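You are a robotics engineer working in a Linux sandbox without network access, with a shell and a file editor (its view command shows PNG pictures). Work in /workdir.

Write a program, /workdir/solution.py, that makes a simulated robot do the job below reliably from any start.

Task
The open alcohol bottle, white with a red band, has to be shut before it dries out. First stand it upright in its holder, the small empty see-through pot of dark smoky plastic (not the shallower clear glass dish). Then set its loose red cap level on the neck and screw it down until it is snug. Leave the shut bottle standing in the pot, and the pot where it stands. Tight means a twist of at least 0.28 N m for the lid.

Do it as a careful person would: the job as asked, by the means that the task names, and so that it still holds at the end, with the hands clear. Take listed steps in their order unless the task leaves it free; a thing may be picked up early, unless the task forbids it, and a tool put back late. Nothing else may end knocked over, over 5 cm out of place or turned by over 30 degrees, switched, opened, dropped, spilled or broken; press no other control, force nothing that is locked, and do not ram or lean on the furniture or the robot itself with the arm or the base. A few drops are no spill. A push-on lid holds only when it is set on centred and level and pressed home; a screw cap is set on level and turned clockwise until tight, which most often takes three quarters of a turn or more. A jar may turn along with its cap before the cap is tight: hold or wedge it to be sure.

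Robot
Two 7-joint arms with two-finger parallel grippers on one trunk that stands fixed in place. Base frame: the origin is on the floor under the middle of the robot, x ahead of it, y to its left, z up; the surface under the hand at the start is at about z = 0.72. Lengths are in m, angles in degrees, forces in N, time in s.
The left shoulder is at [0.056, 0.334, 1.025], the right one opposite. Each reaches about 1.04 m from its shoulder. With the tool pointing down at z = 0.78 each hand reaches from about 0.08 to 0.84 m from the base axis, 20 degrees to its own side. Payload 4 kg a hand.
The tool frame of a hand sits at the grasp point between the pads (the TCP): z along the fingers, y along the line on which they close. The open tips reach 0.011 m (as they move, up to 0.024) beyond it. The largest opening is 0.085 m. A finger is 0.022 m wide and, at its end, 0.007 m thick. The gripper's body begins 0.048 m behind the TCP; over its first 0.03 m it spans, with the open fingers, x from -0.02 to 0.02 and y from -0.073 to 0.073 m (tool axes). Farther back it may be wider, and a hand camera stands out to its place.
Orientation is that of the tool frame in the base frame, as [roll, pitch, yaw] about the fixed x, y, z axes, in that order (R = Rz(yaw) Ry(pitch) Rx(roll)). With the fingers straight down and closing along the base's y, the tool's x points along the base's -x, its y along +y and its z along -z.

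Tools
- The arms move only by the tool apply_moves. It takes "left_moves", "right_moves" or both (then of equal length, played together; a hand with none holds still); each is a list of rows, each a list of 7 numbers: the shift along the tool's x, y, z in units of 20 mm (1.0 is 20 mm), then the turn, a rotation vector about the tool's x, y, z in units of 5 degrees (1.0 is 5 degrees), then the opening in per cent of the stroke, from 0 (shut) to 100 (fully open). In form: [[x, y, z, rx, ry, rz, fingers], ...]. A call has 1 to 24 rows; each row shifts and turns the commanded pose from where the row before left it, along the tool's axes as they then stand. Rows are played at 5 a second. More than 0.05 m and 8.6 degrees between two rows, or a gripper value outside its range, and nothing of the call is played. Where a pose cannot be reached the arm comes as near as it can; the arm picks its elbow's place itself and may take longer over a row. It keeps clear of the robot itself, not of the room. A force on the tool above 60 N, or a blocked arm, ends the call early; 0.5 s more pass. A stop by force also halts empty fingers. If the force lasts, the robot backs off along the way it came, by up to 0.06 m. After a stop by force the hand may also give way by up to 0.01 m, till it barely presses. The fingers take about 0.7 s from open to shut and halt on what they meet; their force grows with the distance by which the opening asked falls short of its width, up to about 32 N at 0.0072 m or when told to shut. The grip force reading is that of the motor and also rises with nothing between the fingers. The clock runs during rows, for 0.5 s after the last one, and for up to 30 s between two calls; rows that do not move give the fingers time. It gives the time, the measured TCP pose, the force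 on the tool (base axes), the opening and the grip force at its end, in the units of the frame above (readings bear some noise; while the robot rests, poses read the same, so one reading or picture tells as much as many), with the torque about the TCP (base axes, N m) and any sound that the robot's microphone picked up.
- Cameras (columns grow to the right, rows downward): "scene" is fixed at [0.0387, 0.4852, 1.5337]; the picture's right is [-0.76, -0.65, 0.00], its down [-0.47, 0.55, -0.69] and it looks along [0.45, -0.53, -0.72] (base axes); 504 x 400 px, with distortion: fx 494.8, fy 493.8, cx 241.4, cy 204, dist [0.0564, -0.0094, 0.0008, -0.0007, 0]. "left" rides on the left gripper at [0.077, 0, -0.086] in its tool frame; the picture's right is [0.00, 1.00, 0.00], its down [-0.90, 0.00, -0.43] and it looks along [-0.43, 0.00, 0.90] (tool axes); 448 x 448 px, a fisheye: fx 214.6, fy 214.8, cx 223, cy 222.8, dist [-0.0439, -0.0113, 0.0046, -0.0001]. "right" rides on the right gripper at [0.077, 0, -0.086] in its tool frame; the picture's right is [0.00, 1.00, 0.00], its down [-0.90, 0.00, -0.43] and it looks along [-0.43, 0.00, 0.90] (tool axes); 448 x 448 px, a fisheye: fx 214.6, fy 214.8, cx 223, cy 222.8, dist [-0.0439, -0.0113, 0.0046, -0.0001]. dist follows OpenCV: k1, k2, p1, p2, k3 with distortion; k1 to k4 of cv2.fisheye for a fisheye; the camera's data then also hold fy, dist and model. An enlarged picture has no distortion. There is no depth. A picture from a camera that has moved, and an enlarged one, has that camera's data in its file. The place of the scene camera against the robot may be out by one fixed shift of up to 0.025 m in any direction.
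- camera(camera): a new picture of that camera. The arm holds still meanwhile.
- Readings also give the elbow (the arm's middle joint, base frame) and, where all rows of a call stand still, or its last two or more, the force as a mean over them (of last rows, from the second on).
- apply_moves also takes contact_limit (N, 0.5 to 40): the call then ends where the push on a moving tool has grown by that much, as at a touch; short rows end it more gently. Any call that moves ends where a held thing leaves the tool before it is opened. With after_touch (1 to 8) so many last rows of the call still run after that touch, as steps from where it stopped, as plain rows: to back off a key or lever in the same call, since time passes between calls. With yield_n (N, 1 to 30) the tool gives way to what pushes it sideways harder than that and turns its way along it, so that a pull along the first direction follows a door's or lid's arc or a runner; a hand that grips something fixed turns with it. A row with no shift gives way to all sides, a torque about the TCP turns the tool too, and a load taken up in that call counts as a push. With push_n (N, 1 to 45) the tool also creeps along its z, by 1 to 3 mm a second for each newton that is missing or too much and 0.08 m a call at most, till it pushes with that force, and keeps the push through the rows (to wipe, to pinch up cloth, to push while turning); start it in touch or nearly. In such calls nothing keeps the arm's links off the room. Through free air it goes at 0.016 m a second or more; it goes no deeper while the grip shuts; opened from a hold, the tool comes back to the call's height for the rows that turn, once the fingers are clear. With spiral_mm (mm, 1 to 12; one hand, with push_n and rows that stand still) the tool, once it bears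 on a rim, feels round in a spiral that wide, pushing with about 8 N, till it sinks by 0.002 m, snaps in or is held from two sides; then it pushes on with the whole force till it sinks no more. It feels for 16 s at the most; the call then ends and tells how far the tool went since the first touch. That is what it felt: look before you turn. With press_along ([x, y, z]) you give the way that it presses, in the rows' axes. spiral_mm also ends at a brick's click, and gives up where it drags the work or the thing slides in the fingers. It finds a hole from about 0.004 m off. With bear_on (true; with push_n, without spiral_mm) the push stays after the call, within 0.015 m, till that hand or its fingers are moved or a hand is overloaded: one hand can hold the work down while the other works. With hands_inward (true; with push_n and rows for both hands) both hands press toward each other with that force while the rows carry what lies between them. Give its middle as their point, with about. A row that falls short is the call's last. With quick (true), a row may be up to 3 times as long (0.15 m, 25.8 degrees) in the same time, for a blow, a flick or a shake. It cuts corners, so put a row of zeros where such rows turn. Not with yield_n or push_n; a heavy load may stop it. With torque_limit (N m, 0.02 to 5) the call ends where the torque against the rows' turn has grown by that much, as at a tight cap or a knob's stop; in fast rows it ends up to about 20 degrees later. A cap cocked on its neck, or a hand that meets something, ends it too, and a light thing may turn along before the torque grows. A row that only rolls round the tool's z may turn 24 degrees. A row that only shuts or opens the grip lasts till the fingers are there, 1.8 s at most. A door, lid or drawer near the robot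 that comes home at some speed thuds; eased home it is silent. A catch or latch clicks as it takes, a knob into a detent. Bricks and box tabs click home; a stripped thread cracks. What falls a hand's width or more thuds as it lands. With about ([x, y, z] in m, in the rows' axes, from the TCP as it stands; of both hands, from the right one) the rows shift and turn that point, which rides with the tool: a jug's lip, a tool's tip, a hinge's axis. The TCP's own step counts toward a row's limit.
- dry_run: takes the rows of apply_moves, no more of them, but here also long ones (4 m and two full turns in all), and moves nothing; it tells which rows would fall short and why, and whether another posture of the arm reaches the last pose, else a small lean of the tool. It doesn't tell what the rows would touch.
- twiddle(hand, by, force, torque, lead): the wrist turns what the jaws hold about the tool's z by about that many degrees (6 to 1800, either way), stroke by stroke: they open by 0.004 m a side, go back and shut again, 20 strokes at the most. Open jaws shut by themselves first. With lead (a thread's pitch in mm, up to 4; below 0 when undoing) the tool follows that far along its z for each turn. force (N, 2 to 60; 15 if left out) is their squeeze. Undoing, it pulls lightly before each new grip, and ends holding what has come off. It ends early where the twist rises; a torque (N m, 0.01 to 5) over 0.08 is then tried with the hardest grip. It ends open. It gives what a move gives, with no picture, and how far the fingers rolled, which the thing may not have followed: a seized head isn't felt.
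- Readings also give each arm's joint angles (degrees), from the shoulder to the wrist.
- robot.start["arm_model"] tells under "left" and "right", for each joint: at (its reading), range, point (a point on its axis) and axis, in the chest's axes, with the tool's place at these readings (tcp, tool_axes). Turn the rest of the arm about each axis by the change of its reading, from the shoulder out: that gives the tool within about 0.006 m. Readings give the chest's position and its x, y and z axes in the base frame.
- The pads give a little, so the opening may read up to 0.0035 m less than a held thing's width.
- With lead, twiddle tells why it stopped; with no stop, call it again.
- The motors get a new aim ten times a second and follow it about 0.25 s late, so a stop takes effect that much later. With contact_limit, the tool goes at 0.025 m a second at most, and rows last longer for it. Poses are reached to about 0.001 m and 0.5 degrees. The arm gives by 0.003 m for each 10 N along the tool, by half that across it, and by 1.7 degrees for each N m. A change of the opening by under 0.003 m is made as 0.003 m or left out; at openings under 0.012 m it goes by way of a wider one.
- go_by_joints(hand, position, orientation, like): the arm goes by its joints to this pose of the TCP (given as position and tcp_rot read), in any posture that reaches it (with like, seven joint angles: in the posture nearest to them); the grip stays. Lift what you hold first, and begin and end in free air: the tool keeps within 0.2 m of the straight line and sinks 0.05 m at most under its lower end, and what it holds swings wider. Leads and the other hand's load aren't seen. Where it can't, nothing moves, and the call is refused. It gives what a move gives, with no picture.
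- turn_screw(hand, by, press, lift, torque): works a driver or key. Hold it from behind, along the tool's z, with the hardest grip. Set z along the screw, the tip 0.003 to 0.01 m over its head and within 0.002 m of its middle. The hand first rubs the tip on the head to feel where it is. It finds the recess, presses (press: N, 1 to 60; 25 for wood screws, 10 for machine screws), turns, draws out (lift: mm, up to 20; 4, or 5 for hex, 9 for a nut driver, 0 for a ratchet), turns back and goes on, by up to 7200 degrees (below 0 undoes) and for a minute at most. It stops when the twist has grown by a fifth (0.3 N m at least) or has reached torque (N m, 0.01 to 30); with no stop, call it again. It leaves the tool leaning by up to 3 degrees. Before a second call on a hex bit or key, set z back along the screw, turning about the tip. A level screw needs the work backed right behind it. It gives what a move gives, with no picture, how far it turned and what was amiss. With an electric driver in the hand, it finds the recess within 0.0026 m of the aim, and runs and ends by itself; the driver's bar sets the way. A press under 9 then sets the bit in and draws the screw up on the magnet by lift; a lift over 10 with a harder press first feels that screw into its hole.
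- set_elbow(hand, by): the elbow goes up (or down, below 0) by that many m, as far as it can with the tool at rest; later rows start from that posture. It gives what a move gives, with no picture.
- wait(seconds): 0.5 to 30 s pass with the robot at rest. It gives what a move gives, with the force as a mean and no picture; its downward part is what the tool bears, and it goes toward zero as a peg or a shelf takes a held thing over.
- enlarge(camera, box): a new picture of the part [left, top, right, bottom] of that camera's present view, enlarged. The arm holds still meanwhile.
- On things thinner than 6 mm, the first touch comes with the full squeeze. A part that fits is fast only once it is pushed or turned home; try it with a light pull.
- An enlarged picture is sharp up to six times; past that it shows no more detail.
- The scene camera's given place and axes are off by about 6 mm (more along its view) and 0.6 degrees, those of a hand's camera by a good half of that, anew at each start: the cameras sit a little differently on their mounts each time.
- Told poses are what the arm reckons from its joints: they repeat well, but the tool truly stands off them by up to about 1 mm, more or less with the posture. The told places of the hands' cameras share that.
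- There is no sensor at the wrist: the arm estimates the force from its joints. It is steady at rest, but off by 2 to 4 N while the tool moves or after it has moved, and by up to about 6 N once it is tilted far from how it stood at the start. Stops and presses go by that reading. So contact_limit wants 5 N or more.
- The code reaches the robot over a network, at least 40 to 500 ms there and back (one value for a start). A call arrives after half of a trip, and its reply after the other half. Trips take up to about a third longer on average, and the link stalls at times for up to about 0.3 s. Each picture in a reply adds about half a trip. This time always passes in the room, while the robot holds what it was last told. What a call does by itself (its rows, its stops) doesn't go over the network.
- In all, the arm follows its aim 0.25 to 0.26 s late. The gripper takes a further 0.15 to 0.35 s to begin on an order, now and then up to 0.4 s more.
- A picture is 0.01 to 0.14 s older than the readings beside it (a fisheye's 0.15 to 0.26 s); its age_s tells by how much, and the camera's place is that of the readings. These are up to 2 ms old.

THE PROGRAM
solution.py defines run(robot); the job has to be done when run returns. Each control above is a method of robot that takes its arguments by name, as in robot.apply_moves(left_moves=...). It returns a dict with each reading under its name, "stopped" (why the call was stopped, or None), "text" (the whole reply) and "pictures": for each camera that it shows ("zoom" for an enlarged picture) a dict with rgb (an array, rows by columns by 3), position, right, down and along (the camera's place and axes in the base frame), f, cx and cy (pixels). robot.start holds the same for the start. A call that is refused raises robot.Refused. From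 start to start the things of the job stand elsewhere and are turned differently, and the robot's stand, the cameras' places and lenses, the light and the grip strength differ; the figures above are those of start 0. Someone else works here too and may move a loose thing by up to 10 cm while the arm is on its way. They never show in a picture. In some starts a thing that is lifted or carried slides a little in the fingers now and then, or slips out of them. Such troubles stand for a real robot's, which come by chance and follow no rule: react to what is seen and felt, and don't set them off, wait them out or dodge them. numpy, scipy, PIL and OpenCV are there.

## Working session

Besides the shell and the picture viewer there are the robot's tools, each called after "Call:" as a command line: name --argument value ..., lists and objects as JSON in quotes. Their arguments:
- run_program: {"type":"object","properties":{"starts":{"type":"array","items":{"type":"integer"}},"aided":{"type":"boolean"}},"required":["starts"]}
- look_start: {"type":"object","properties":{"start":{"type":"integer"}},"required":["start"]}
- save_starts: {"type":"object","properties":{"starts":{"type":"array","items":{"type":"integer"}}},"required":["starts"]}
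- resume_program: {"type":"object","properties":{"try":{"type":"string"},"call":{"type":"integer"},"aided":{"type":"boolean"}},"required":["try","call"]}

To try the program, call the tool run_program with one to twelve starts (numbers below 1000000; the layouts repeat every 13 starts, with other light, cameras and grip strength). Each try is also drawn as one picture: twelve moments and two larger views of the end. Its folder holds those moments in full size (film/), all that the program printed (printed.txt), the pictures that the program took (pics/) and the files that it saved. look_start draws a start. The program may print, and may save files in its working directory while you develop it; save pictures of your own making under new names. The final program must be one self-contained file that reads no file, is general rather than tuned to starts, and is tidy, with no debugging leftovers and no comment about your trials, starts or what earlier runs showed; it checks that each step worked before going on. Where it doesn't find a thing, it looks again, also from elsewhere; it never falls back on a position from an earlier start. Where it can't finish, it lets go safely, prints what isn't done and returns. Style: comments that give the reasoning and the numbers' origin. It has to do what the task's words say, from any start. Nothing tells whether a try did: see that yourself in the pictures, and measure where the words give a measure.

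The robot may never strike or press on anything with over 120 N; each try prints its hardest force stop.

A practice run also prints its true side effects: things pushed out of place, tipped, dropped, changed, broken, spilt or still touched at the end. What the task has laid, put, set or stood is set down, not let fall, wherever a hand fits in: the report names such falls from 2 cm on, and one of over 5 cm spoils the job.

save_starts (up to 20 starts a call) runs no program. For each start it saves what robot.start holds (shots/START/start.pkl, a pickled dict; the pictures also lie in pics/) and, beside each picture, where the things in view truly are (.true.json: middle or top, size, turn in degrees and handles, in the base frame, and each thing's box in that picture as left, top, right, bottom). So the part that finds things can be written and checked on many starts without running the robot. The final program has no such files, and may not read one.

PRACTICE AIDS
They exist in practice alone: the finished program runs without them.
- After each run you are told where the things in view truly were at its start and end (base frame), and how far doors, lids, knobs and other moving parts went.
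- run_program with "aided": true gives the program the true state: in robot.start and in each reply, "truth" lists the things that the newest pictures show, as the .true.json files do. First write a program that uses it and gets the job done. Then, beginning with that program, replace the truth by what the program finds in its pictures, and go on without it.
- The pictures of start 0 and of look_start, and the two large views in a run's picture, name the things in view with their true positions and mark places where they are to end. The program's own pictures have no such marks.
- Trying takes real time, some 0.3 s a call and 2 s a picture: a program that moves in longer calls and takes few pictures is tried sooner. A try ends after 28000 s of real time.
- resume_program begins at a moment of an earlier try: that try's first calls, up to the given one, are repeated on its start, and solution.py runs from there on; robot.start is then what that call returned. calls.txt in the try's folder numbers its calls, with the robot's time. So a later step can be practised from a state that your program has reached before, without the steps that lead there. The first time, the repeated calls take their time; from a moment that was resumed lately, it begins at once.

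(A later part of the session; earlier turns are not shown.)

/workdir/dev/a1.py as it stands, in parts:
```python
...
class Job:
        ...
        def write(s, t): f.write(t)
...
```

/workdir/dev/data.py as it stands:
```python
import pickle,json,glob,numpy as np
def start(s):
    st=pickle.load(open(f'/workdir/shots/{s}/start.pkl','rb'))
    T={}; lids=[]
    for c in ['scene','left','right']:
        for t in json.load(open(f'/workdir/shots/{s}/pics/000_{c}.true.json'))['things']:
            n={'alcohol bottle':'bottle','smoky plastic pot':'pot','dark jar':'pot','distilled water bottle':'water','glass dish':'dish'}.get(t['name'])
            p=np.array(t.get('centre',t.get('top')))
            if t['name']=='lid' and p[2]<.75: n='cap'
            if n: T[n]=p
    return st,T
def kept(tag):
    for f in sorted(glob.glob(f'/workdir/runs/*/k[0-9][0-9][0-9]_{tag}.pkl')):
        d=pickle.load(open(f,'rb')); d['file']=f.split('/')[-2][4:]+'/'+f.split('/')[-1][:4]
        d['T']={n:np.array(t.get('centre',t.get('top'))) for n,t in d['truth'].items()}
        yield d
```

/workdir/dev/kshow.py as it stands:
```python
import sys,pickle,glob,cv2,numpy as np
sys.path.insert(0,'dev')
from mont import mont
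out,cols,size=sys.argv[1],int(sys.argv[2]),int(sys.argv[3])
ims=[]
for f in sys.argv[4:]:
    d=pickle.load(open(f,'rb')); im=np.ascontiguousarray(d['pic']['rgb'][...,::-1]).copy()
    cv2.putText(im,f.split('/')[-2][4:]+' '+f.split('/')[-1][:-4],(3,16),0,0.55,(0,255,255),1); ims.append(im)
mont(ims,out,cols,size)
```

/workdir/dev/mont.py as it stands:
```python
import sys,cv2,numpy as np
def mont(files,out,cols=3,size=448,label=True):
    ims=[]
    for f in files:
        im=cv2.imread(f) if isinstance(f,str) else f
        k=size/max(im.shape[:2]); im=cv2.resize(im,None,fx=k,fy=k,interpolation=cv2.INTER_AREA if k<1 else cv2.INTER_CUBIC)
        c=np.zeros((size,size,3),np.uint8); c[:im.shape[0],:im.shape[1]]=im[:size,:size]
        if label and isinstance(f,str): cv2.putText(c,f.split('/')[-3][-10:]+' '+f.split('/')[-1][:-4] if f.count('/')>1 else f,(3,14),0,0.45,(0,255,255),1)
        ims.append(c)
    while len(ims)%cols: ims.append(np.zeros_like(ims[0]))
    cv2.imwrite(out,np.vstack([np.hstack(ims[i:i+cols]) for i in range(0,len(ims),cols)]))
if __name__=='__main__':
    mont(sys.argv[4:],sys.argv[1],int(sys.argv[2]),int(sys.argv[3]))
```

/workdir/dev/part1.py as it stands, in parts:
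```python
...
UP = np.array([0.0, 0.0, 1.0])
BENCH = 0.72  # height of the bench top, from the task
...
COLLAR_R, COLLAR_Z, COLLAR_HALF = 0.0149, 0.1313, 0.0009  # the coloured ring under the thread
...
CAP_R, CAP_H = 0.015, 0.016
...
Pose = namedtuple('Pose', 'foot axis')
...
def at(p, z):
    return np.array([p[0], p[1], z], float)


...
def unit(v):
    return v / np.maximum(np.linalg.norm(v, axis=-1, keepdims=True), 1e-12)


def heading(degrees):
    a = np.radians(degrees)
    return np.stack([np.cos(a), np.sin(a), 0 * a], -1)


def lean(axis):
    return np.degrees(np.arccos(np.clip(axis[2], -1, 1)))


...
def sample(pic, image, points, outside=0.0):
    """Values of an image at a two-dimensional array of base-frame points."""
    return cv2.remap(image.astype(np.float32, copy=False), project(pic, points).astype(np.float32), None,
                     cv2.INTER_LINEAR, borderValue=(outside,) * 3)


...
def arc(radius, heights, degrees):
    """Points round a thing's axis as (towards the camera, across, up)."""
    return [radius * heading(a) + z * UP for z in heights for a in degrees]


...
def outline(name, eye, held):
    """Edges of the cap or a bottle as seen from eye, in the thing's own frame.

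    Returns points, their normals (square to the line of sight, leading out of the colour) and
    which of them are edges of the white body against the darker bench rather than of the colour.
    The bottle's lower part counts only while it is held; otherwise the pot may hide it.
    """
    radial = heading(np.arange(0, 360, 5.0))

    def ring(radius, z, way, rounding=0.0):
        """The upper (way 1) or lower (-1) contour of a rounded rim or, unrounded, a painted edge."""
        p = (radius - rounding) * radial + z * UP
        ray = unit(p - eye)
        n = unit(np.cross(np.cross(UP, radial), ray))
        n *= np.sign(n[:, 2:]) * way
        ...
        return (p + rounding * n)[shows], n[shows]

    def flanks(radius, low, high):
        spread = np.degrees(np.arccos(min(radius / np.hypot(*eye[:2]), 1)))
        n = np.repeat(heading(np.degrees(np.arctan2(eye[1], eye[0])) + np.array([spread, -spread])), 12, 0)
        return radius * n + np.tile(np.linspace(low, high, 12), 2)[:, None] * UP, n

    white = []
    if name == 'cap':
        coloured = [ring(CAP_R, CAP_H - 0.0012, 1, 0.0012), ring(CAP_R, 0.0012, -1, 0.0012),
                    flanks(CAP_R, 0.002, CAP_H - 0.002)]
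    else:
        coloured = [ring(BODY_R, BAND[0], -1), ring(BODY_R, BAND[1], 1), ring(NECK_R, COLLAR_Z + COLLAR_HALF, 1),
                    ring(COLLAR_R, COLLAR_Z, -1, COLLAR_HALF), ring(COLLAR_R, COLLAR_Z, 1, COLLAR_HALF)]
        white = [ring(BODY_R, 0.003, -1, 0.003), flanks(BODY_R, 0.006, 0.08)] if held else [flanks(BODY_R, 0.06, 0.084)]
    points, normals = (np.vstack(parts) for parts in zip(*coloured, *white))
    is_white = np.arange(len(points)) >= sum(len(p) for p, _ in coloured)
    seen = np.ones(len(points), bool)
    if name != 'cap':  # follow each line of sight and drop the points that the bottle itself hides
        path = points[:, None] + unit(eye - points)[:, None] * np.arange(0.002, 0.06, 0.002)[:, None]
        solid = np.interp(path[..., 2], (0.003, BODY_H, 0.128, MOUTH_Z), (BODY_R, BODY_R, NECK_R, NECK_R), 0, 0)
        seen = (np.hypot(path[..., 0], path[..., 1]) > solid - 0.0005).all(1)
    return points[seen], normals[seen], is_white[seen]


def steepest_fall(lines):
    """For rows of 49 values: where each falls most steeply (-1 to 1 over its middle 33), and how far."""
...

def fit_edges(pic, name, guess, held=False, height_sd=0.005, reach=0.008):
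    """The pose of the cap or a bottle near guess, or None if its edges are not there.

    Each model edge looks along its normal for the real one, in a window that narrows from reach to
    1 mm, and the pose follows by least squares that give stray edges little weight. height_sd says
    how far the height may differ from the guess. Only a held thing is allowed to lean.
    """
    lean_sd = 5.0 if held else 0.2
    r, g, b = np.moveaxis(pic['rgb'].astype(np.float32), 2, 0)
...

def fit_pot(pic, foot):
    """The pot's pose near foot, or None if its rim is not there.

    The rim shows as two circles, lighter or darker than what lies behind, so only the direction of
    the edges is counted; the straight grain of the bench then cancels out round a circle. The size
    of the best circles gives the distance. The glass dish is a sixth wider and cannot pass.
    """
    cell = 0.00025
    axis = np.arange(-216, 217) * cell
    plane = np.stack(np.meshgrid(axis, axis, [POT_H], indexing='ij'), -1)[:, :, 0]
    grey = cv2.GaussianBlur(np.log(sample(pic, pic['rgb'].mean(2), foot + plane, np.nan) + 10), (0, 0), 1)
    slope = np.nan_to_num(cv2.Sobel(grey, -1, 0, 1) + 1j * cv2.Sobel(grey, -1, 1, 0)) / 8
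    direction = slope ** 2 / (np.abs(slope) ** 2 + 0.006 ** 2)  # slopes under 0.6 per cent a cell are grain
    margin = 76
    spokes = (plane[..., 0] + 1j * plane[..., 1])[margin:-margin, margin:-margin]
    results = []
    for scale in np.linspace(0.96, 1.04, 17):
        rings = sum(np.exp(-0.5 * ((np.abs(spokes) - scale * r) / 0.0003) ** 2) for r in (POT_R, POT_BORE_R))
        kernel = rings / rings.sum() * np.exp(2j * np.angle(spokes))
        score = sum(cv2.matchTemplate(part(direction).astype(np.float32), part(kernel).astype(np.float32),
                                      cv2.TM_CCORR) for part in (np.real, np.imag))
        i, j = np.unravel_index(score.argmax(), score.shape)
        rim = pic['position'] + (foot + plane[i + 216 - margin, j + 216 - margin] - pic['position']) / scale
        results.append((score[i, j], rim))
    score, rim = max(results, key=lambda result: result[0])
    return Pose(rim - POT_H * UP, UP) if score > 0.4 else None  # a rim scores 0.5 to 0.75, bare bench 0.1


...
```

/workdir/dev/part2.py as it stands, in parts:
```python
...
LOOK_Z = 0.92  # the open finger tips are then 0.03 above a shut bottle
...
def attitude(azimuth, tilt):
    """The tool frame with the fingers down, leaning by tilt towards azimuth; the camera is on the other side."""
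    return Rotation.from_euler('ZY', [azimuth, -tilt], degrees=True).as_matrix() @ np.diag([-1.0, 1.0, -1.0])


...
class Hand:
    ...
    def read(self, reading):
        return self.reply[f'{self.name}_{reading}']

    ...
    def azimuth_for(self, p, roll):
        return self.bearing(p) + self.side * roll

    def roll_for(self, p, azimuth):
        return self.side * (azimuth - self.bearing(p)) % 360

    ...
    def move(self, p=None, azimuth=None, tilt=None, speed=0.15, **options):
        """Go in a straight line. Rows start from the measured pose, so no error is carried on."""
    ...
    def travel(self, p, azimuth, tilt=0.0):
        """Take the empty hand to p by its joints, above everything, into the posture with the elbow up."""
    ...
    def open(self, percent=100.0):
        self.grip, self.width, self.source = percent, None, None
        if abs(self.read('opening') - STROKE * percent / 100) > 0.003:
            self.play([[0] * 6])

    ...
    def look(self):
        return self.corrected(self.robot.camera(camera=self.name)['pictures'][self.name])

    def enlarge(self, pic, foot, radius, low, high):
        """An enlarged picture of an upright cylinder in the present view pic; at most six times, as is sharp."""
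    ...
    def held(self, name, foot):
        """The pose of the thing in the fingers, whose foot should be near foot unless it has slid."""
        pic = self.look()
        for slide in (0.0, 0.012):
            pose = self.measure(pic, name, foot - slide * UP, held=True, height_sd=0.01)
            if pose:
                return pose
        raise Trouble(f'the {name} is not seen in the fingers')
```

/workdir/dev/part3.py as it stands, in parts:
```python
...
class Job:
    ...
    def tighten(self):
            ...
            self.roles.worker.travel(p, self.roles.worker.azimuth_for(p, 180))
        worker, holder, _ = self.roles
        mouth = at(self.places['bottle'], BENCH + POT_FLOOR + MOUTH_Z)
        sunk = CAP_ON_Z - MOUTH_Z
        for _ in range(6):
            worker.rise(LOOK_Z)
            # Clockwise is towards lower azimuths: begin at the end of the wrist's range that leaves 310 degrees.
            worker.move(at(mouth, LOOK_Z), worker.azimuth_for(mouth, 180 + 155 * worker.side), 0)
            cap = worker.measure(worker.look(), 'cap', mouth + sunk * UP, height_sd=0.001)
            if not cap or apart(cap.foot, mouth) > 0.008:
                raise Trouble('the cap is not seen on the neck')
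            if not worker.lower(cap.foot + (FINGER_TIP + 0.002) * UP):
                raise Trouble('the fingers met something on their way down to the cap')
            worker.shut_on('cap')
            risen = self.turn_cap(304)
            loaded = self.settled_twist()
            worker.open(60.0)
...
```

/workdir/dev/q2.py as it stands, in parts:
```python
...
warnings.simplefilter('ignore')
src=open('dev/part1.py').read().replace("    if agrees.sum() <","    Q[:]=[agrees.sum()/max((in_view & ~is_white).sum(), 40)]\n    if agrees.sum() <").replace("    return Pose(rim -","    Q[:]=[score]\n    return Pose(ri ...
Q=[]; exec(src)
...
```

View /workdir/view/a.png

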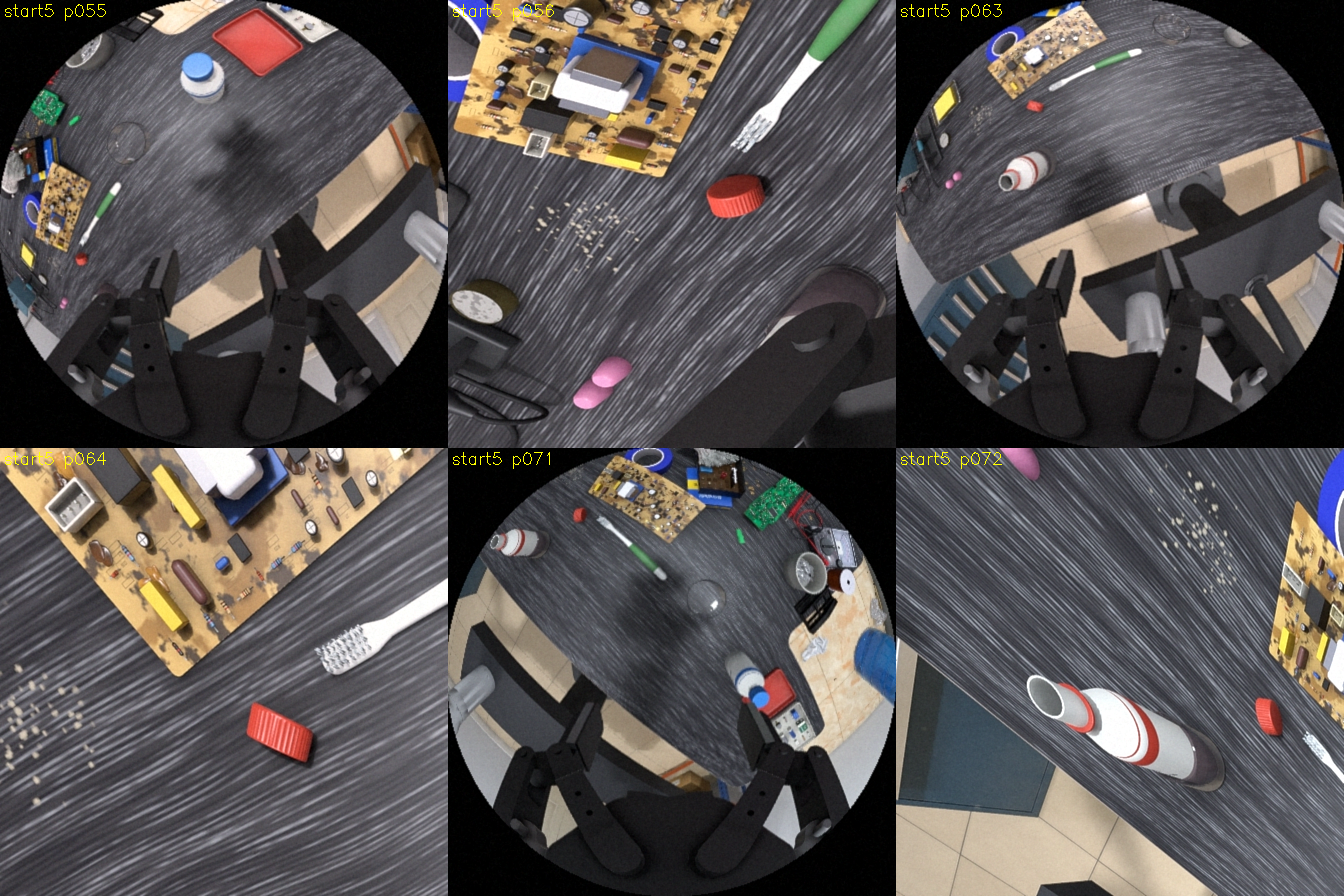

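```bash
cd /workdir; python3 - <<'E'
s=open('dev/part1.py').read()
s=s.replace('''    The bottle's lower part counts only while it is held; otherwise the pot may hide it.
''','''    The bottle's lower part counts only while it is held, as the pot may hide it otherwise. The
    sides of a held cap do not count: the pads shade and mirror them.
''')
s=s.replace('''    seen = np.ones(len(points), bool)
    if name != 'cap':  # follow each line of sight and drop the points that the bottle itself hides
''','''    if name == 'cap':
        seen = np.abs(points @ unit(np.cross(UP, eye))) < (0.75 * CAP_R if held else np.inf)
    else:  # follow each line of sight and drop the points that the bottle itself hides
''')
i=s.index('def fit_edges'); j=s.index('def fit_pot')
s=s[:i]+'''def fit_edges(pic, name, guess, held=False, aside=0.02, height=0.005, tilt=0.2, reach=0.008):
    """The pose of the cap or a bottle near guess, or None if its edges are not there.

    Each model edge looks along its normal for the real one, in a window that narrows from reach to
    1 mm, and the pose follows by least squares that give stray edges little weight. aside, height
    and tilt are the standard deviations of the guess.
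    """
    r, g, b = np.moveaxis(pic['rgb'].astype(np.float32), 2, 0)
    colour = b - (r + g) / 2 if name == 'water bottle' else r - (g + b) / 2
    pivot = UP * (CAP_H / 2 if name == 'cap' else COLLAR_Z)
    frame = Rotation.align_vectors([guess.axis], [UP])[0]
    centre = guess.foot + frame.apply(pivot)
    prior = np.diag(np.array([aside, aside, height, np.radians(tilt), np.radians(tilt)]) ** -2.0)
    state = np.zeros(5)  # the shift of the pivot, and the turn about the thing's own x and y
    for window in np.geomspace(reach, 0.001, 7).tolist() + [0.001]:
        R = (frame * Rotation.from_rotvec([*state[3:], 0])).as_matrix()
        p, n, is_white = outline(name, R.T @ (pic['position'] - centre - state[:3]) + pivot, held)
        probes = (p - pivot)[:, None] + n[:, None] * np.linspace(-1.5, 1.5, 49)[:, None] * window
        probes = centre + state[:3] + probes @ R.T
        lines = np.where(is_white[:, None], sample(pic, g, probes, np.nan), sample(pic, colour, probes, np.nan))
        offset, fall = steepest_fall(lines)
        in_view = np.isfinite(lines).all(1)
        found = in_view & (fall > 10)  # grey levels; well above the pictures' grain
        J, step = np.hstack([n @ R.T, np.cross(p - pivot, n)[:, :2]]), np.zeros(5)
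        for spread in (1, 0.5, 0.25, 0.15):
            w = found / (1 + ((offset - J @ step / window) / spread) ** 2) ** 2 / (0.5 * window) ** 2
            step = np.linalg.solve(J.T @ (w[:, None] * J) + prior, J.T @ (w * offset * window) - prior @ state)
        state += step
    agrees = found & ~is_white & (np.abs(offset * window - J @ step) < 0.0004)
    if agrees.sum() < 0.4 * max((in_view & ~is_white).sum(), 40):  # fingers may hide half of the edges
        return None
    axis = (frame * Rotation.from_rotvec([*state[3:], 0])).apply(UP)
    return Pose(centre + state[:3] - pivot[2] * axis, axis)


'''+s[j:]
open('dev/part1.py','w').write(s)
E
cat > dev/q4.py <<'E'
from q2 import *
run=sys.argv[1]
ks=[int(k) for k in sys.argv[2:]]
for k in ks:
    h,w=(pickle.load(open(f'{run}/p{i:03d}.pkl','rb')) for i in (k,k+2))
    T=w['truth']; c=np.array(T['cap']['centre']); b=np.array(T['bottle']['centre'])-.074*UP
    p,R=w['tool']
    B=fit_edges(w['pic'],'bottle',Pose(b,UP),reach=.004)
    C=fit_edges(w['pic'],'cap',Pose(c-.008*UP+[.001,-.001,.002],UP),held=True,aside=.005,height=.01,reach=.006); q1=Q[0]
    Bh=fit_edges(h['pic'],'bottle',Pose(b,UP))
    if not C: print(k,'none',q1); continue
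    Ch=fit_edges(h['pic'],'cap',Pose(C.foot-B.foot+Bh.foot,UP),held=True,aside=.001,tilt=5,reach=.006); q2=Q[0]
    if not Ch: print(k,'none h',q2); continue
    cen=C.foot+.008*C.axis; sight=unit(cen-w['pic']['position'])
    rel=cen-B.foot; z=(Ch.foot+.008*Ch.axis-Bh.foot)[2]
    rel2=rel+sight*(z-rel[2])/sight[2]
    print(k,'tilt',T['cap']['tilt'],'seen %.1f'%lean(Ch.axis),'q %.2f %.2f'%(q1,q2),'true',np.round((c-b)*1e3,1),'w',np.round(rel*1e3,1),'fused',np.round(rel2*1e3,1),'in tool',np.round(R.T@(B.foot+rel2-p)*1e3,1),np.round(R.T@(cen-p)*1e3,1))
E
python3 dev/q4.py runs/015_start3 41 45 49 53 57 61 65
```

```text
41 tilt 0 seen 0.6 q 0.97 0.50 true [  1.   0. 166.] w [  0.4  -0.4 166. ] fused [  0.3  -0.6 165.7] in tool [ 0.9 -0.1 18.6] [ 1.1 -0.1 18.3]
45 tilt 3 seen 0.6 q 0.97 1.00 true [ -1.  -2. 157.] w [ -1.1  -2.  157.4] fused [ -1.   -1.9 157.5] in tool [ 1.5 -0.4 17.6] [ 1.4 -0.4 17.8]
49 tilt 0 seen 0.2 q 0.97 1.00 true [ -1.  -1. 156.] w [ -1.6  -1.3 155.7] fused [ -1.6  -1.3 155.8] in tool [ 1.2 -0.  18.3] [ 1.1 -0.  18.4]
53 tilt 6 seen 4.3 q 0.95 1.00 true [ -3.  -5. 156.] w [ -2.5  -5.  156.3] fused [ -2.8  -5.7 155.1] in tool [ 0.1 -0.2 20.7] [ 0.9 -0.2 19.6]
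57 tilt 16 seen 5.5 q 0.97 0.83 true [ -5.  -8. 159.] w [ -4.4  -6.8 162.1] fused [ -5.2  -8.3 157.4] in tool [-1.6  0.1 22.9] [ 1.4  0.1 18.8]
61 none h 0.0
65 none h 0.0
```

```bash
cd /workdir; grep -n -B3 -A6 "152\.[0-9]" runs/015_start5/calls.txt | cut -c1-150 | head -30
sed -i 's/held=True, height_sd=0.01/held=True, height=0.01, tilt=5.0/; s/height_sd=0.001/height=0.001/' dev/part2.py dev/part3.py
cat > dev/e5.py <<'E'
def run(robot):
    job=Job(robot); h=job.hands[0]; h.mount=np.array([0,.0024,.001])
    c=np.array([.583,.336,.735])
    h.travel(at(c,LOOK_Z),h.azimuth_for(c,90))
    pic=h.look(); zoom=h.enlarge(pic,at(c,BENCH),CAP_R,0,.03)
    fits=[fit_edges(zoom,'cap',Pose(c-.008*heading(a),heading(a)),tilt=20) for a in range(0,180,30)]
    P=[f for f in fits if f][0]
    a=np.degrees(np.arctan2(P.axis[1],P.axis[0])); c=P.foot+.008*P.axis
    for az in (a,a+180):
        az=h.azimuth_for(c,h.roll_for(c,az))
        for tilt,z in ((0,LOOK_Z),(30,LOOK_Z)):
            R=attitude(az,tilt)
            h.travel(c-R[:,2]*(z-c[2])/-R[2,2],az,tilt)
            h.enlarge(h.look(),at(c,BENCH),CAP_R,0,.03)
E
cat dev/part1.py dev/part2.py dev/part3.py dev/e5.py dev/wrap.py > solution.py
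```

```text
99-99 148.0 s enlarge
100-100 148.4 s enlarge
101-101 148.8 s enlarge
102:102 152.1 s go_by_joints
103:103 152.4 s camera
104:104 152.9 s enlarge
105-105 153.3 s enlarge
106-106 153.7 s enlarge
107-107 158.8 s go_by_joints
108-108 163.8 s go_by_joints
109-109 164.1 s camera
110-110 164.6 s enlarge
```

Call:
resume_program --try "015_start5" --call 102 --aided true

```text
start 5: the program crashed; ended at 169 s after 11 calls; force stops 0; side effects: none; picture: runs/016_start5/film.png
truly, at the start (base frame, m): alcohol bottle middle [0.383, -0.092, 0.794], turned -144.0 degrees; dark jar top [0.476, 0.381, 0.724], turned 80.0 degrees; lid middle [0.598, -0.115, 0.863], turned -90.0 degrees; board scrubbing brush middle [0.602, 0.205, 0.728], turned 90.0 degrees; glass dish middle [0.632, 0.035, 0.737], turned 90.0 degrees; yellow power board middle [0.686, 0.272, 0.753], turned 96.0 degrees; smoky plastic pot middle [0.476, 0.381, 0.745], turned 80.0 degrees; distilled water bottle middle [0.598, -0.115, 0.794], turned -90.0 degrees; lid middle [0.47, -0.12, 0.728], turned 90.0 degrees; wire clip jaw middle [0.772, 0.085, 0.726], turned to -0.0 degrees (shut 0.0, open 26.0); flux paste box middle [0.794, 0.201, 0.735], turned 138.0 degrees; blue tape roll middle [0.764, 0.336, 0.735], turned 90.0 degrees; red parts tray middle [0.613, -0.245, 0.729], turned 90.0 degrees; disc thermostat middle [0.588, -0.355, 0.729], turned 90.0 degrees; dusting brush middle [0.859, 0.285, 0.793], turned -107.0 degrees; blue spare relay middle [0.64, -0.355, 0.732], turned 90.0 degrees
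truly, at the end (base frame, m): alcohol bottle middle [0.477, 0.38, 0.798], turned -84.0 degrees; lid middle [0.583, 0.336, 0.735], turned -139.0 degrees; yellow power board middle [0.686, 0.272, 0.753], turned 96.0 degrees; smoky plastic pot middle [0.476, 0.381, 0.745], turned 80.0 degrees; scorched short fuse middle [0.658, 0.208, 0.728], turned 96.0 degrees; board scrubbing brush middle [0.602, 0.205, 0.728], turned 90.0 degrees; blue tape roll middle [0.764, 0.336, 0.735], turned 90.0 degrees; dusting brush middle [0.859, 0.285, 0.793], turned -107.0 degrees; flux paste box middle [0.794, 0.201, 0.735], turned 138.0 degrees; cellulose tip sponge middle [0.76, 0.545, 0.731]; open tin of tip tinner middle [0.675, 0.59, 0.726], turned 90.0 degrees; steel sponge dish middle [0.76, 0.545, 0.728], turned 90.0 degrees; glass dish middle [0.632, 0.035, 0.737], turned 90.0 degrees; black board housing middle [0.902, 0.295, 0.771], turned 48.0 degrees; rectifier diode middle [0.577, -0.482, 0.726], turned 90.0 degrees; soldering iron middle [0.722, 0.655, 0.765], turned -180.0 degrees
truly, parts that move: wire clip jaw turns from 0 (shut) to 26 (open) degrees: -0 at the start, -0 to -0 on the way, -0 at the end
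Traceback (most recent call last):
  File "solution.py", line 1109, in run
    _run(_Robot(robot))
    ~~~~^^^^^^^^^^^^^^^
  File "solution.py", line 1054, in run
    h.travel(c-R[:,2]*(z-c[2])/-R[2,2],az,tilt)
    ~~~~~~~~^^^^^^^^^^^^^^^^^^^^^^^^^^^^^^^^^^^
  File "solution.py", line 448, in travel
    stopped = self.call('go_by_joints', hand=self.name, position=above.tolist(), like=[float(q) for q in like],
  File "solution.py", line 345, in call
    self.reply = getattr(self.robot, control)(**arguments)
                 ~~~~~~~~~~~~~~~~~~~~~~~~~~~~^^^^^^^^^^^^^
  File "solution.py", line 1076, in f
    r = getattr(s._r, k)(**kw); _upd(r)
Refused: it found no way there; nothing moved
```

```bash
cd /workdir; cut -c1-220 runs/016_start5/log.txt; python3 dev/kshow.py view/a.png 3 448 runs/016_start5/p00[1-6].pkl
```

```text
 157.4 l travel [0.583, 0.3362, 0.9897] yaw -89.9 F [-2.0, -1.4, -0.1] Mz -0.04 -0.14 op 0.0509 0.1 q [3, 32, 7, 74, -4, 75, 94] el 1.38   b [0.477, 0.38, 0.798] y-84 t0 c [0.583, 0.336, 0.735] y-139 t90 p [0.476, 0.381,
 159.0 l travel>move [0.5831, 0.3356, 0.9199] yaw -89.9 F [-0.6, -1.7, -1.1] Mz -0.01 -0.14 op 0.0509 0.1 q [4, 35, 8, 81, -5, 64, 95] el 1.37   b [0.477, 0.38, 0.798] y-84 t0 c [0.583, 0.336, 0.735] y-139 t90 p [0.476, 
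 159.0    # fit_edges cap p002 None
 159.0    # fit_edges cap p002 None
 159.0    # fit_edges cap p002 None
 159.0    # fit_edges cap p002 [587.4, 328.7, 735.2] lean 90.5
 159.0    # fit_edges cap p002 [587.4, 328.7, 735.2] lean 90.5
 159.0    # fit_edges cap p002 [587.4, 328.7, 735.2] lean 90.5
 161.5 l travel>rise>move [0.5828, 0.3362, 0.9903] yaw -89.9 F [-1.6, 0.7, -0.7] Mz -0.12 -0.15 op 0.0509 0.0 q [4, 32, 8, 74, -4, 75, 94] el 1.38   b [0.477, 0.38, 0.798] y-84 t0 c [0.583, 0.336, 0.735] y-139 t90 p [0.4
 164.4 l travel [0.5819, 0.3348, 0.9902] yaw -48.8 F [0.0, -0.3, -0.1] Mz 0.1 -0.15 op 0.0509 0.1 q [9, 32, 16, 74, -9, 75, 56] el 1.38   b [0.477, 0.38, 0.798] y-84 t0 c [0.583, 0.336, 0.735] y-139 t90 p [0.476, 0.381, 
 166.0 l travel>move [0.5822, 0.3349, 0.9201] yaw -48.8 F [0.5, -0.5, 0.1] Mz 0.08 -0.15 op 0.0509 0.0 q [8, 35, 15, 82, -10, 64, 57] el 1.37   b [0.477, 0.38, 0.798] y-84 t0 c [0.583, 0.336, 0.735] y-139 t90 p [0.476, 0
 168.6 l travel>rise>move [0.5824, 0.3343, 0.9905] yaw -48.8 F [-0.2, -2.7, 0.3] Mz -0.07 -0.14 op 0.0509 0.0 q [8, 32, 15, 74, -8, 75, 56] el 1.38   b [0.477, 0.38, 0.798] y-84 t0 c [0.583, 0.336, 0.735] y-139 t90 p [0.
```

View /workdir/view/a.png

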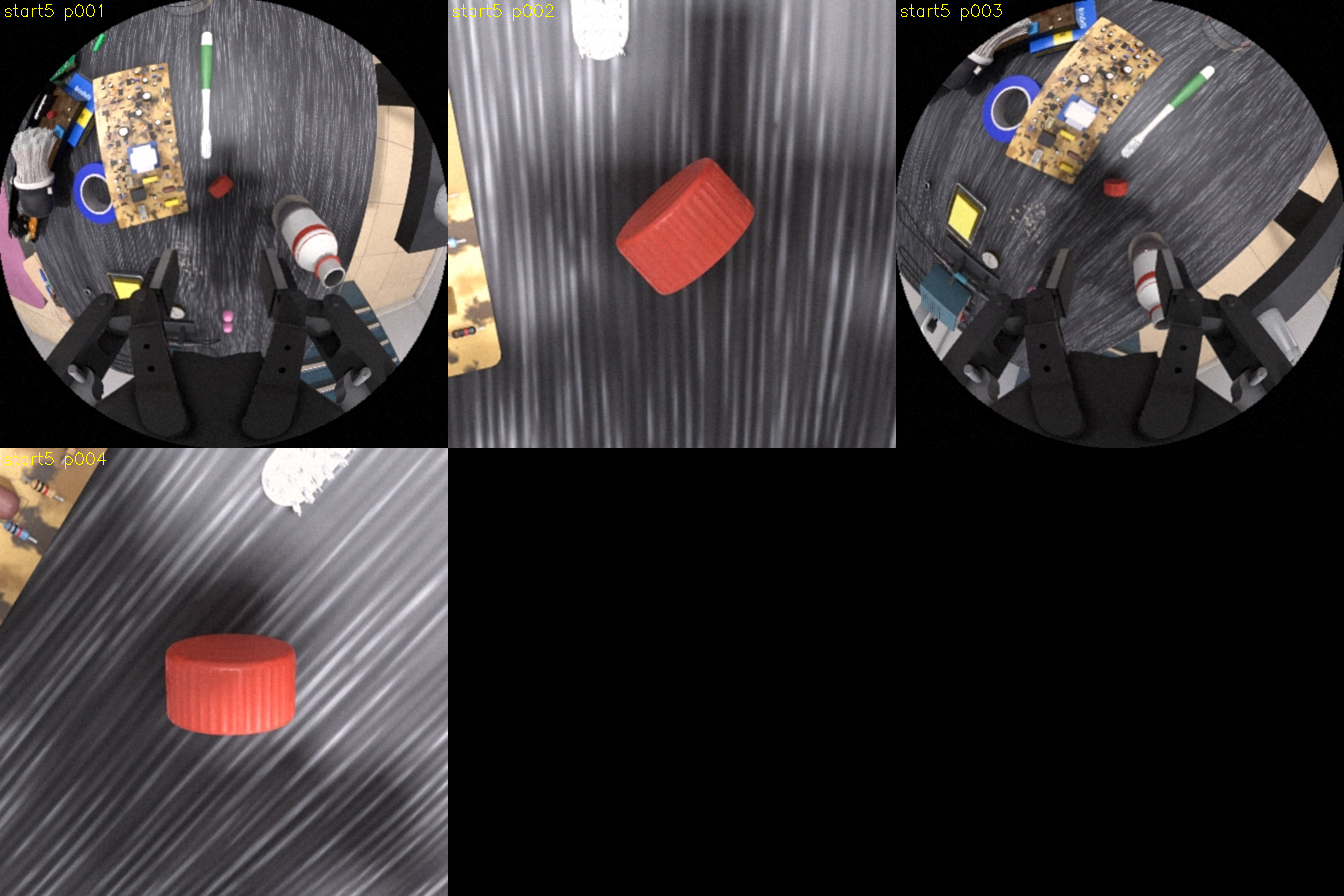

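```bash
cd /workdir; cat > dev/e5.py <<'E'
def run(robot):
    job=Job(robot); h=job.hands[0]; h.mount=np.array([0,.0024,.001])
    c=np.array([.583,.336,.735])
    az=h.azimuth_for(c,h.roll_for(c,-48.8))
    h.travel(at(c,LOOK_Z),az)
    h.enlarge(h.look(),at(c,BENCH),CAP_R,0,.03)
    for d in (.12,.2):
        h.move(at(c+(.077-d)*heading(az),LOOK_Z))
        h.enlarge(h.look(),at(c,BENCH),CAP_R,0,.03)
E
cat dev/part1.py dev/part2.py dev/part3.py dev/e5.py dev/wrap.py > solution.py
```

```text
(no output)
```

Call:
resume_program --try "015_start5" --call 102 --aided false

```text
start 5: the program ran to its end; ended at 167 s after 10 calls; force stops 0; side effects: none; picture: runs/017_start5/film.png
truly, at the start (base frame, m): alcohol bottle middle [0.383, -0.092, 0.794], turned -144.0 degrees; dark jar top [0.476, 0.381, 0.724], turned 80.0 degrees; lid middle [0.598, -0.115, 0.863], turned -90.0 degrees; board scrubbing brush middle [0.602, 0.205, 0.728], turned 90.0 degrees; glass dish middle [0.632, 0.035, 0.737], turned 90.0 degrees; yellow power board middle [0.686, 0.272, 0.753], turned 96.0 degrees; smoky plastic pot middle [0.476, 0.381, 0.745], turned 80.0 degrees; distilled water bottle middle [0.598, -0.115, 0.794], turned -90.0 degrees; lid middle [0.47, -0.12, 0.728], turned 90.0 degrees; wire clip jaw middle [0.772, 0.085, 0.726], turned to -0.0 degrees (shut 0.0, open 26.0); flux paste box middle [0.794, 0.201, 0.735], turned 138.0 degrees; blue tape roll middle [0.764, 0.336, 0.735], turned 90.0 degrees; red parts tray middle [0.613, -0.245, 0.729], turned 90.0 degrees; disc thermostat middle [0.588, -0.355, 0.729], turned 90.0 degrees; dusting brush middle [0.859, 0.285, 0.793], turned -107.0 degrees; blue spare relay middle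 [0.64, -0.355, 0.732], turned 90.0 degrees
truly, at the end (base frame, m): alcohol bottle middle [0.477, 0.38, 0.798], turned -84.0 degrees; smoky plastic pot middle [0.476, 0.381, 0.745], turned 80.0 degrees; lid middle [0.583, 0.336, 0.735], turned -139.0 degrees; pink knob middle [0.57, 0.6, 0.728], turned 90.0 degrees; yellow power board middle [0.686, 0.272, 0.753], turned 96.0 degrees; pink knob middle [0.57, 0.64, 0.728], turned 90.0 degrees; open tin of tip tinner middle [0.675, 0.59, 0.726], turned 90.0 degrees; board scrubbing brush middle [0.602, 0.205, 0.728], turned 90.0 degrees; scorched short fuse middle [0.658, 0.208, 0.728], turned 96.0 degrees; blue tape roll middle [0.764, 0.336, 0.735], turned 90.0 degrees; soldering iron middle [0.722, 0.655, 0.765], turned -180.0 degrees; cellulose tip sponge middle [0.76, 0.545, 0.731]; steel sponge dish middle [0.76, 0.545, 0.728], turned 90.0 degrees; iron stand middle [0.715, 0.655, 0.752], turned 90.0 degrees; rectifier diode middle [0.577, -0.482, 0.726], turned 90.0 degrees; dusting brush middle [0.859, 0.285, 0.793], turned -107.0 degrees
truly, parts that move: wire clip jaw turns from 0 (shut) to 26 (open) degrees: -0 at the start, -0 to -0 on the way, -0 at the end
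```

```bash
cd /workdir; python3 dev/kshow.py view/a.png 3 448 runs/017_start5/p00[246].pkl
```

```text
(no output)
```

View /workdir/view/a.png

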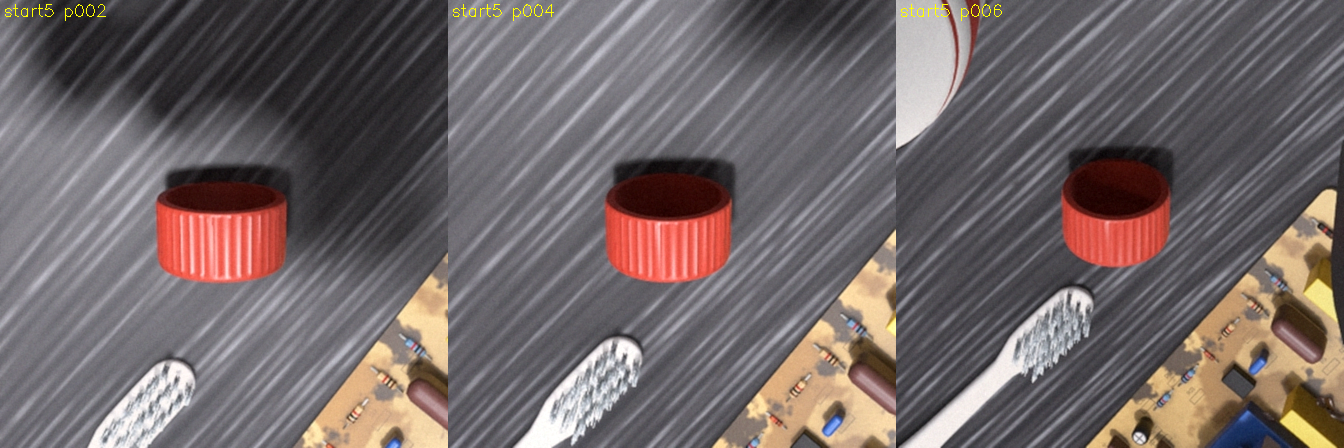

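```bash
cd /workdir; cat > dev/q5.py <<'E'
from q2 import *
sys.path.insert(0,'dev')
from data import kept
def hollow(pic,cap):
    centre=cap.foot+CAP_H/2*cap.axis
    face=cap.axis*np.sign(cap.axis@(pic['position']-centre))
    frame=Rotation.align_vectors([face],[UP])[0].as_matrix()
    rr=(.009,.0105,.0115,.0125,.013,.0135,.014)
    v=sample(pic,pic['rgb'][...,0],centre+np.array([arc(r,[CAP_H/2],range(0,360,10)) for r in rr])@frame.T)+10
    return np.round(np.median(v/v[5],axis=1),2), np.median(np.abs(np.log(v[1]/v[5]))).round(2)
c=np.array([.583,.336,.735])
for f in ['016_start5/p002','016_start5/p004','017_start5/p002','017_start5/p004','017_start5/p006','015_start5/p056','015_start5/p064']:
    d=pickle.load(open(f'runs/{f}.pkl','rb'))
    fits=[];qs=[]
    for a in range(0,180,30):
        fits.append(fit_edges(d['pic'],'cap',Pose(c-.008*heading(a),heading(a)),tilt=20)); qs.append(round(Q[0],2))
    U=fit_edges(d['pic'],'cap',Pose(at(c,BENCH),UP)); 
    print(f,np.array(qs),'upright q %.2f'%Q[0])
    P=fits[int(np.argmax(qs))]
    if P: print('    ',np.round((P.foot+.008*P.axis)*1e3,1),round(lean(P.axis)),hollow(d['pic'],P))
pics=[(d['file'],d['pic'],d['T']['cap']) for d in kept('cap_z')]
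for f in ['015_start5/p038','015_start5/p044','015_start5/p048','015_start5/p054','015_start3/p028','015_start3/p033']:
    d=pickle.load(open(f'runs/{f}.pkl','rb')); pics.append((f,d['pic'],np.array(d['truth']['cap']['centre'])))
for f,pic,c in pics:
    P=fit_edges(pic,'cap',Pose(at(c,BENCH),UP)); q=Q[0]; qs=[]
    for a in range(0,180,30):
        L=fit_edges(pic,'cap',Pose(at(c,.735)-.008*heading(a),heading(a)),tilt=20); qs.append('%.2f/%s'%(Q[0],L and round(lean(L.axis))))
    print(f,'q %.2f'%q,P and hollow(pic,P),' '.join(qs))
E
python3 dev/q5.py
```

```text
016_start5/p002 [0.18 0.35 0.35 1.   1.   1.  ] upright q 0.25
     [582.1 334.7 735.1] 90 (array([0.97, 0.96, 0.96, 0.97, 1.  , 1.  , 0.97], dtype=float32), np.float32(0.19))
016_start5/p004 [0.31 0.4  0.3  0.1  1.   1.  ] upright q 0.41
     [581.9 335.3 735.1] 91 (array([0.99, 1.01, 1.02, 1.01, 1.  , 1.  , 0.98], dtype=float32), np.float32(0.18))
017_start5/p002 [0.16 0.4  0.4  0.29 1.   1.  ] upright q 0.36
     [581.3 334.7 734.7] 90 (array([0.73, 0.75, 0.71, 0.86, 0.99, 1.  , 1.01], dtype=float32), np.float32(0.36))
017_start5/p004 [0.36 0.33 0.38 0.39 1.   1.  ] upright q 0.39
     [581.2 334.7 734.3] 89 (array([0.68, 0.7 , 0.68, 0.79, 0.96, 1.  , 0.99], dtype=float32), np.float32(0.36))
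017_start5/p006 [0.66 0.62 0.6  0.62 1.   1.  ] upright q 0.59
     [581.  334.7 733.8] 89 (array([0.69, 0.69, 0.72, 0.83, 0.98, 1.  , 1.  ], dtype=float32), np.float32(0.44))
015_start5/p056 [0.96 0.49 0.47 0.48 0.96 0.96] upright q 0.30
     [581.7 335.7 734.5] 130 (array([1.22, 1.18, 1.19, 1.13, 1.07, 1.  , 0.93], dtype=float32), np.float32(0.17))
015_start5/p064 [0.15 0.28 0.29 0.1  0.99 0.94] upright q 0.23
     [581.4 335.7 735.9] 90 (array([1.05, 1.04, 1.04, 1.01, 1.01, 1.  , 0.99], dtype=float32), np.float32(0.05))
start0/k015 q 1.00 (array([1.04, 1.03, 1.02, 1.01, 1.01, 1.  , 0.99], dtype=float32), np.float32(0.03)) 0.68/104 0.51/115 0.65/118 0.65/62 0.62/62 0.69/76
start2/k015 q 1.00 (array([1.01, 1.01, 1.01, 1.01, 1.  , 1.  , 0.97], dtype=float32), np.float32(0.01)) 0.73/117 0.45/93 0.47/111 0.58/121 0.64/59 0.51/64
start1/k015 q 1.00 (array([1.  , 1.01, 1.  , 1.  , 1.  , 1.  , 0.99], dtype=float32), np.float32(0.01)) 0.69/115 0.55/117 0.55/60 0.59/61 0.47/68 0.70/66
start11/k015 q 1.00 (array([1.  , 1.  , 1.  , 1.  , 1.  , 1.  , 0.99], dtype=float32), np.float32(0.01)) 0.76/116 0.58/122 0.61/122 0.59/58 0.74/64 0.69/66
start4/k015 q 1.00 (array([1.01, 1.01, 1.01, 1.  , 1.  , 1.  , 0.99], dtype=float32), np.float32(0.02)) 0.45/116 0.64/122 0.62/59 0.48/61 0.71/63 0.69/64
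start7/k015 q 1.00 (array([1.01, 1.01, 1.01, 1.01, 1.  , 1.  , 0.97], dtype=float32), np.float32(0.01)) 0.72/115 0.73/114 0.48/114 0.61/120 0.61/61 0.36/None
start9/k015 q 1.00 (array([1.02, 1.02, 1.03, 1.02, 1.01, 1.  , 0.96], dtype=float32), np.float32(0.02)) 0.66/113 0.67/113 0.39/None 0.56/119 0.49/63 0.46/72
015_start5/p038 q 0.96 (array([0.99, 0.98, 0.99, 0.99, 0.99, 1.  , 0.99], dtype=float32), np.float32(0.02)) 0.44/61 0.56/58 0.51/59 0.42/66 0.53/58 0.41/120
015_start5/p044 q 1.00 (array([1.  , 1.  , 1.  , 0.99, 1.  , 1.  , 1.01], dtype=float32), np.float32(0.01)) 0.36/None 0.72/64 0.72/63 0.49/63 0.64/59 0.64/120
015_start5/p048 q 1.00 (array([0.92, 0.94, 0.95, 0.98, 0.98, 1.  , 0.98], dtype=float32), np.float32(0.06)) 0.48/60 0.54/123 0.39/None 0.48/107 0.56/121 0.45/119
015_start5/p054 q 1.00 (array([0.98, 0.98, 0.98, 0.99, 1.  , 1.  , 1.01], dtype=float32), np.float32(0.02)) 0.58/60 0.60/121 0.51/118 0.72/116 0.73/116 0.57/116
015_start3/p028 q 0.96 (array([0.95, 0.96, 0.96, 0.97, 0.98, 1.  , 0.98], dtype=float32), np.float32(0.04)) 0.42/119 0.52/121 0.44/107 0.41/112 0.55/122 0.39/None
015_start3/p033 q 1.00 (array([1.  , 1.  , 0.99, 1.  , 1.  , 1.  , 0.98], dtype=float32), np.float32(0.01)) 0.48/114 0.70/116 0.67/116 0.50/117 0.61/120 0.54/60
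```

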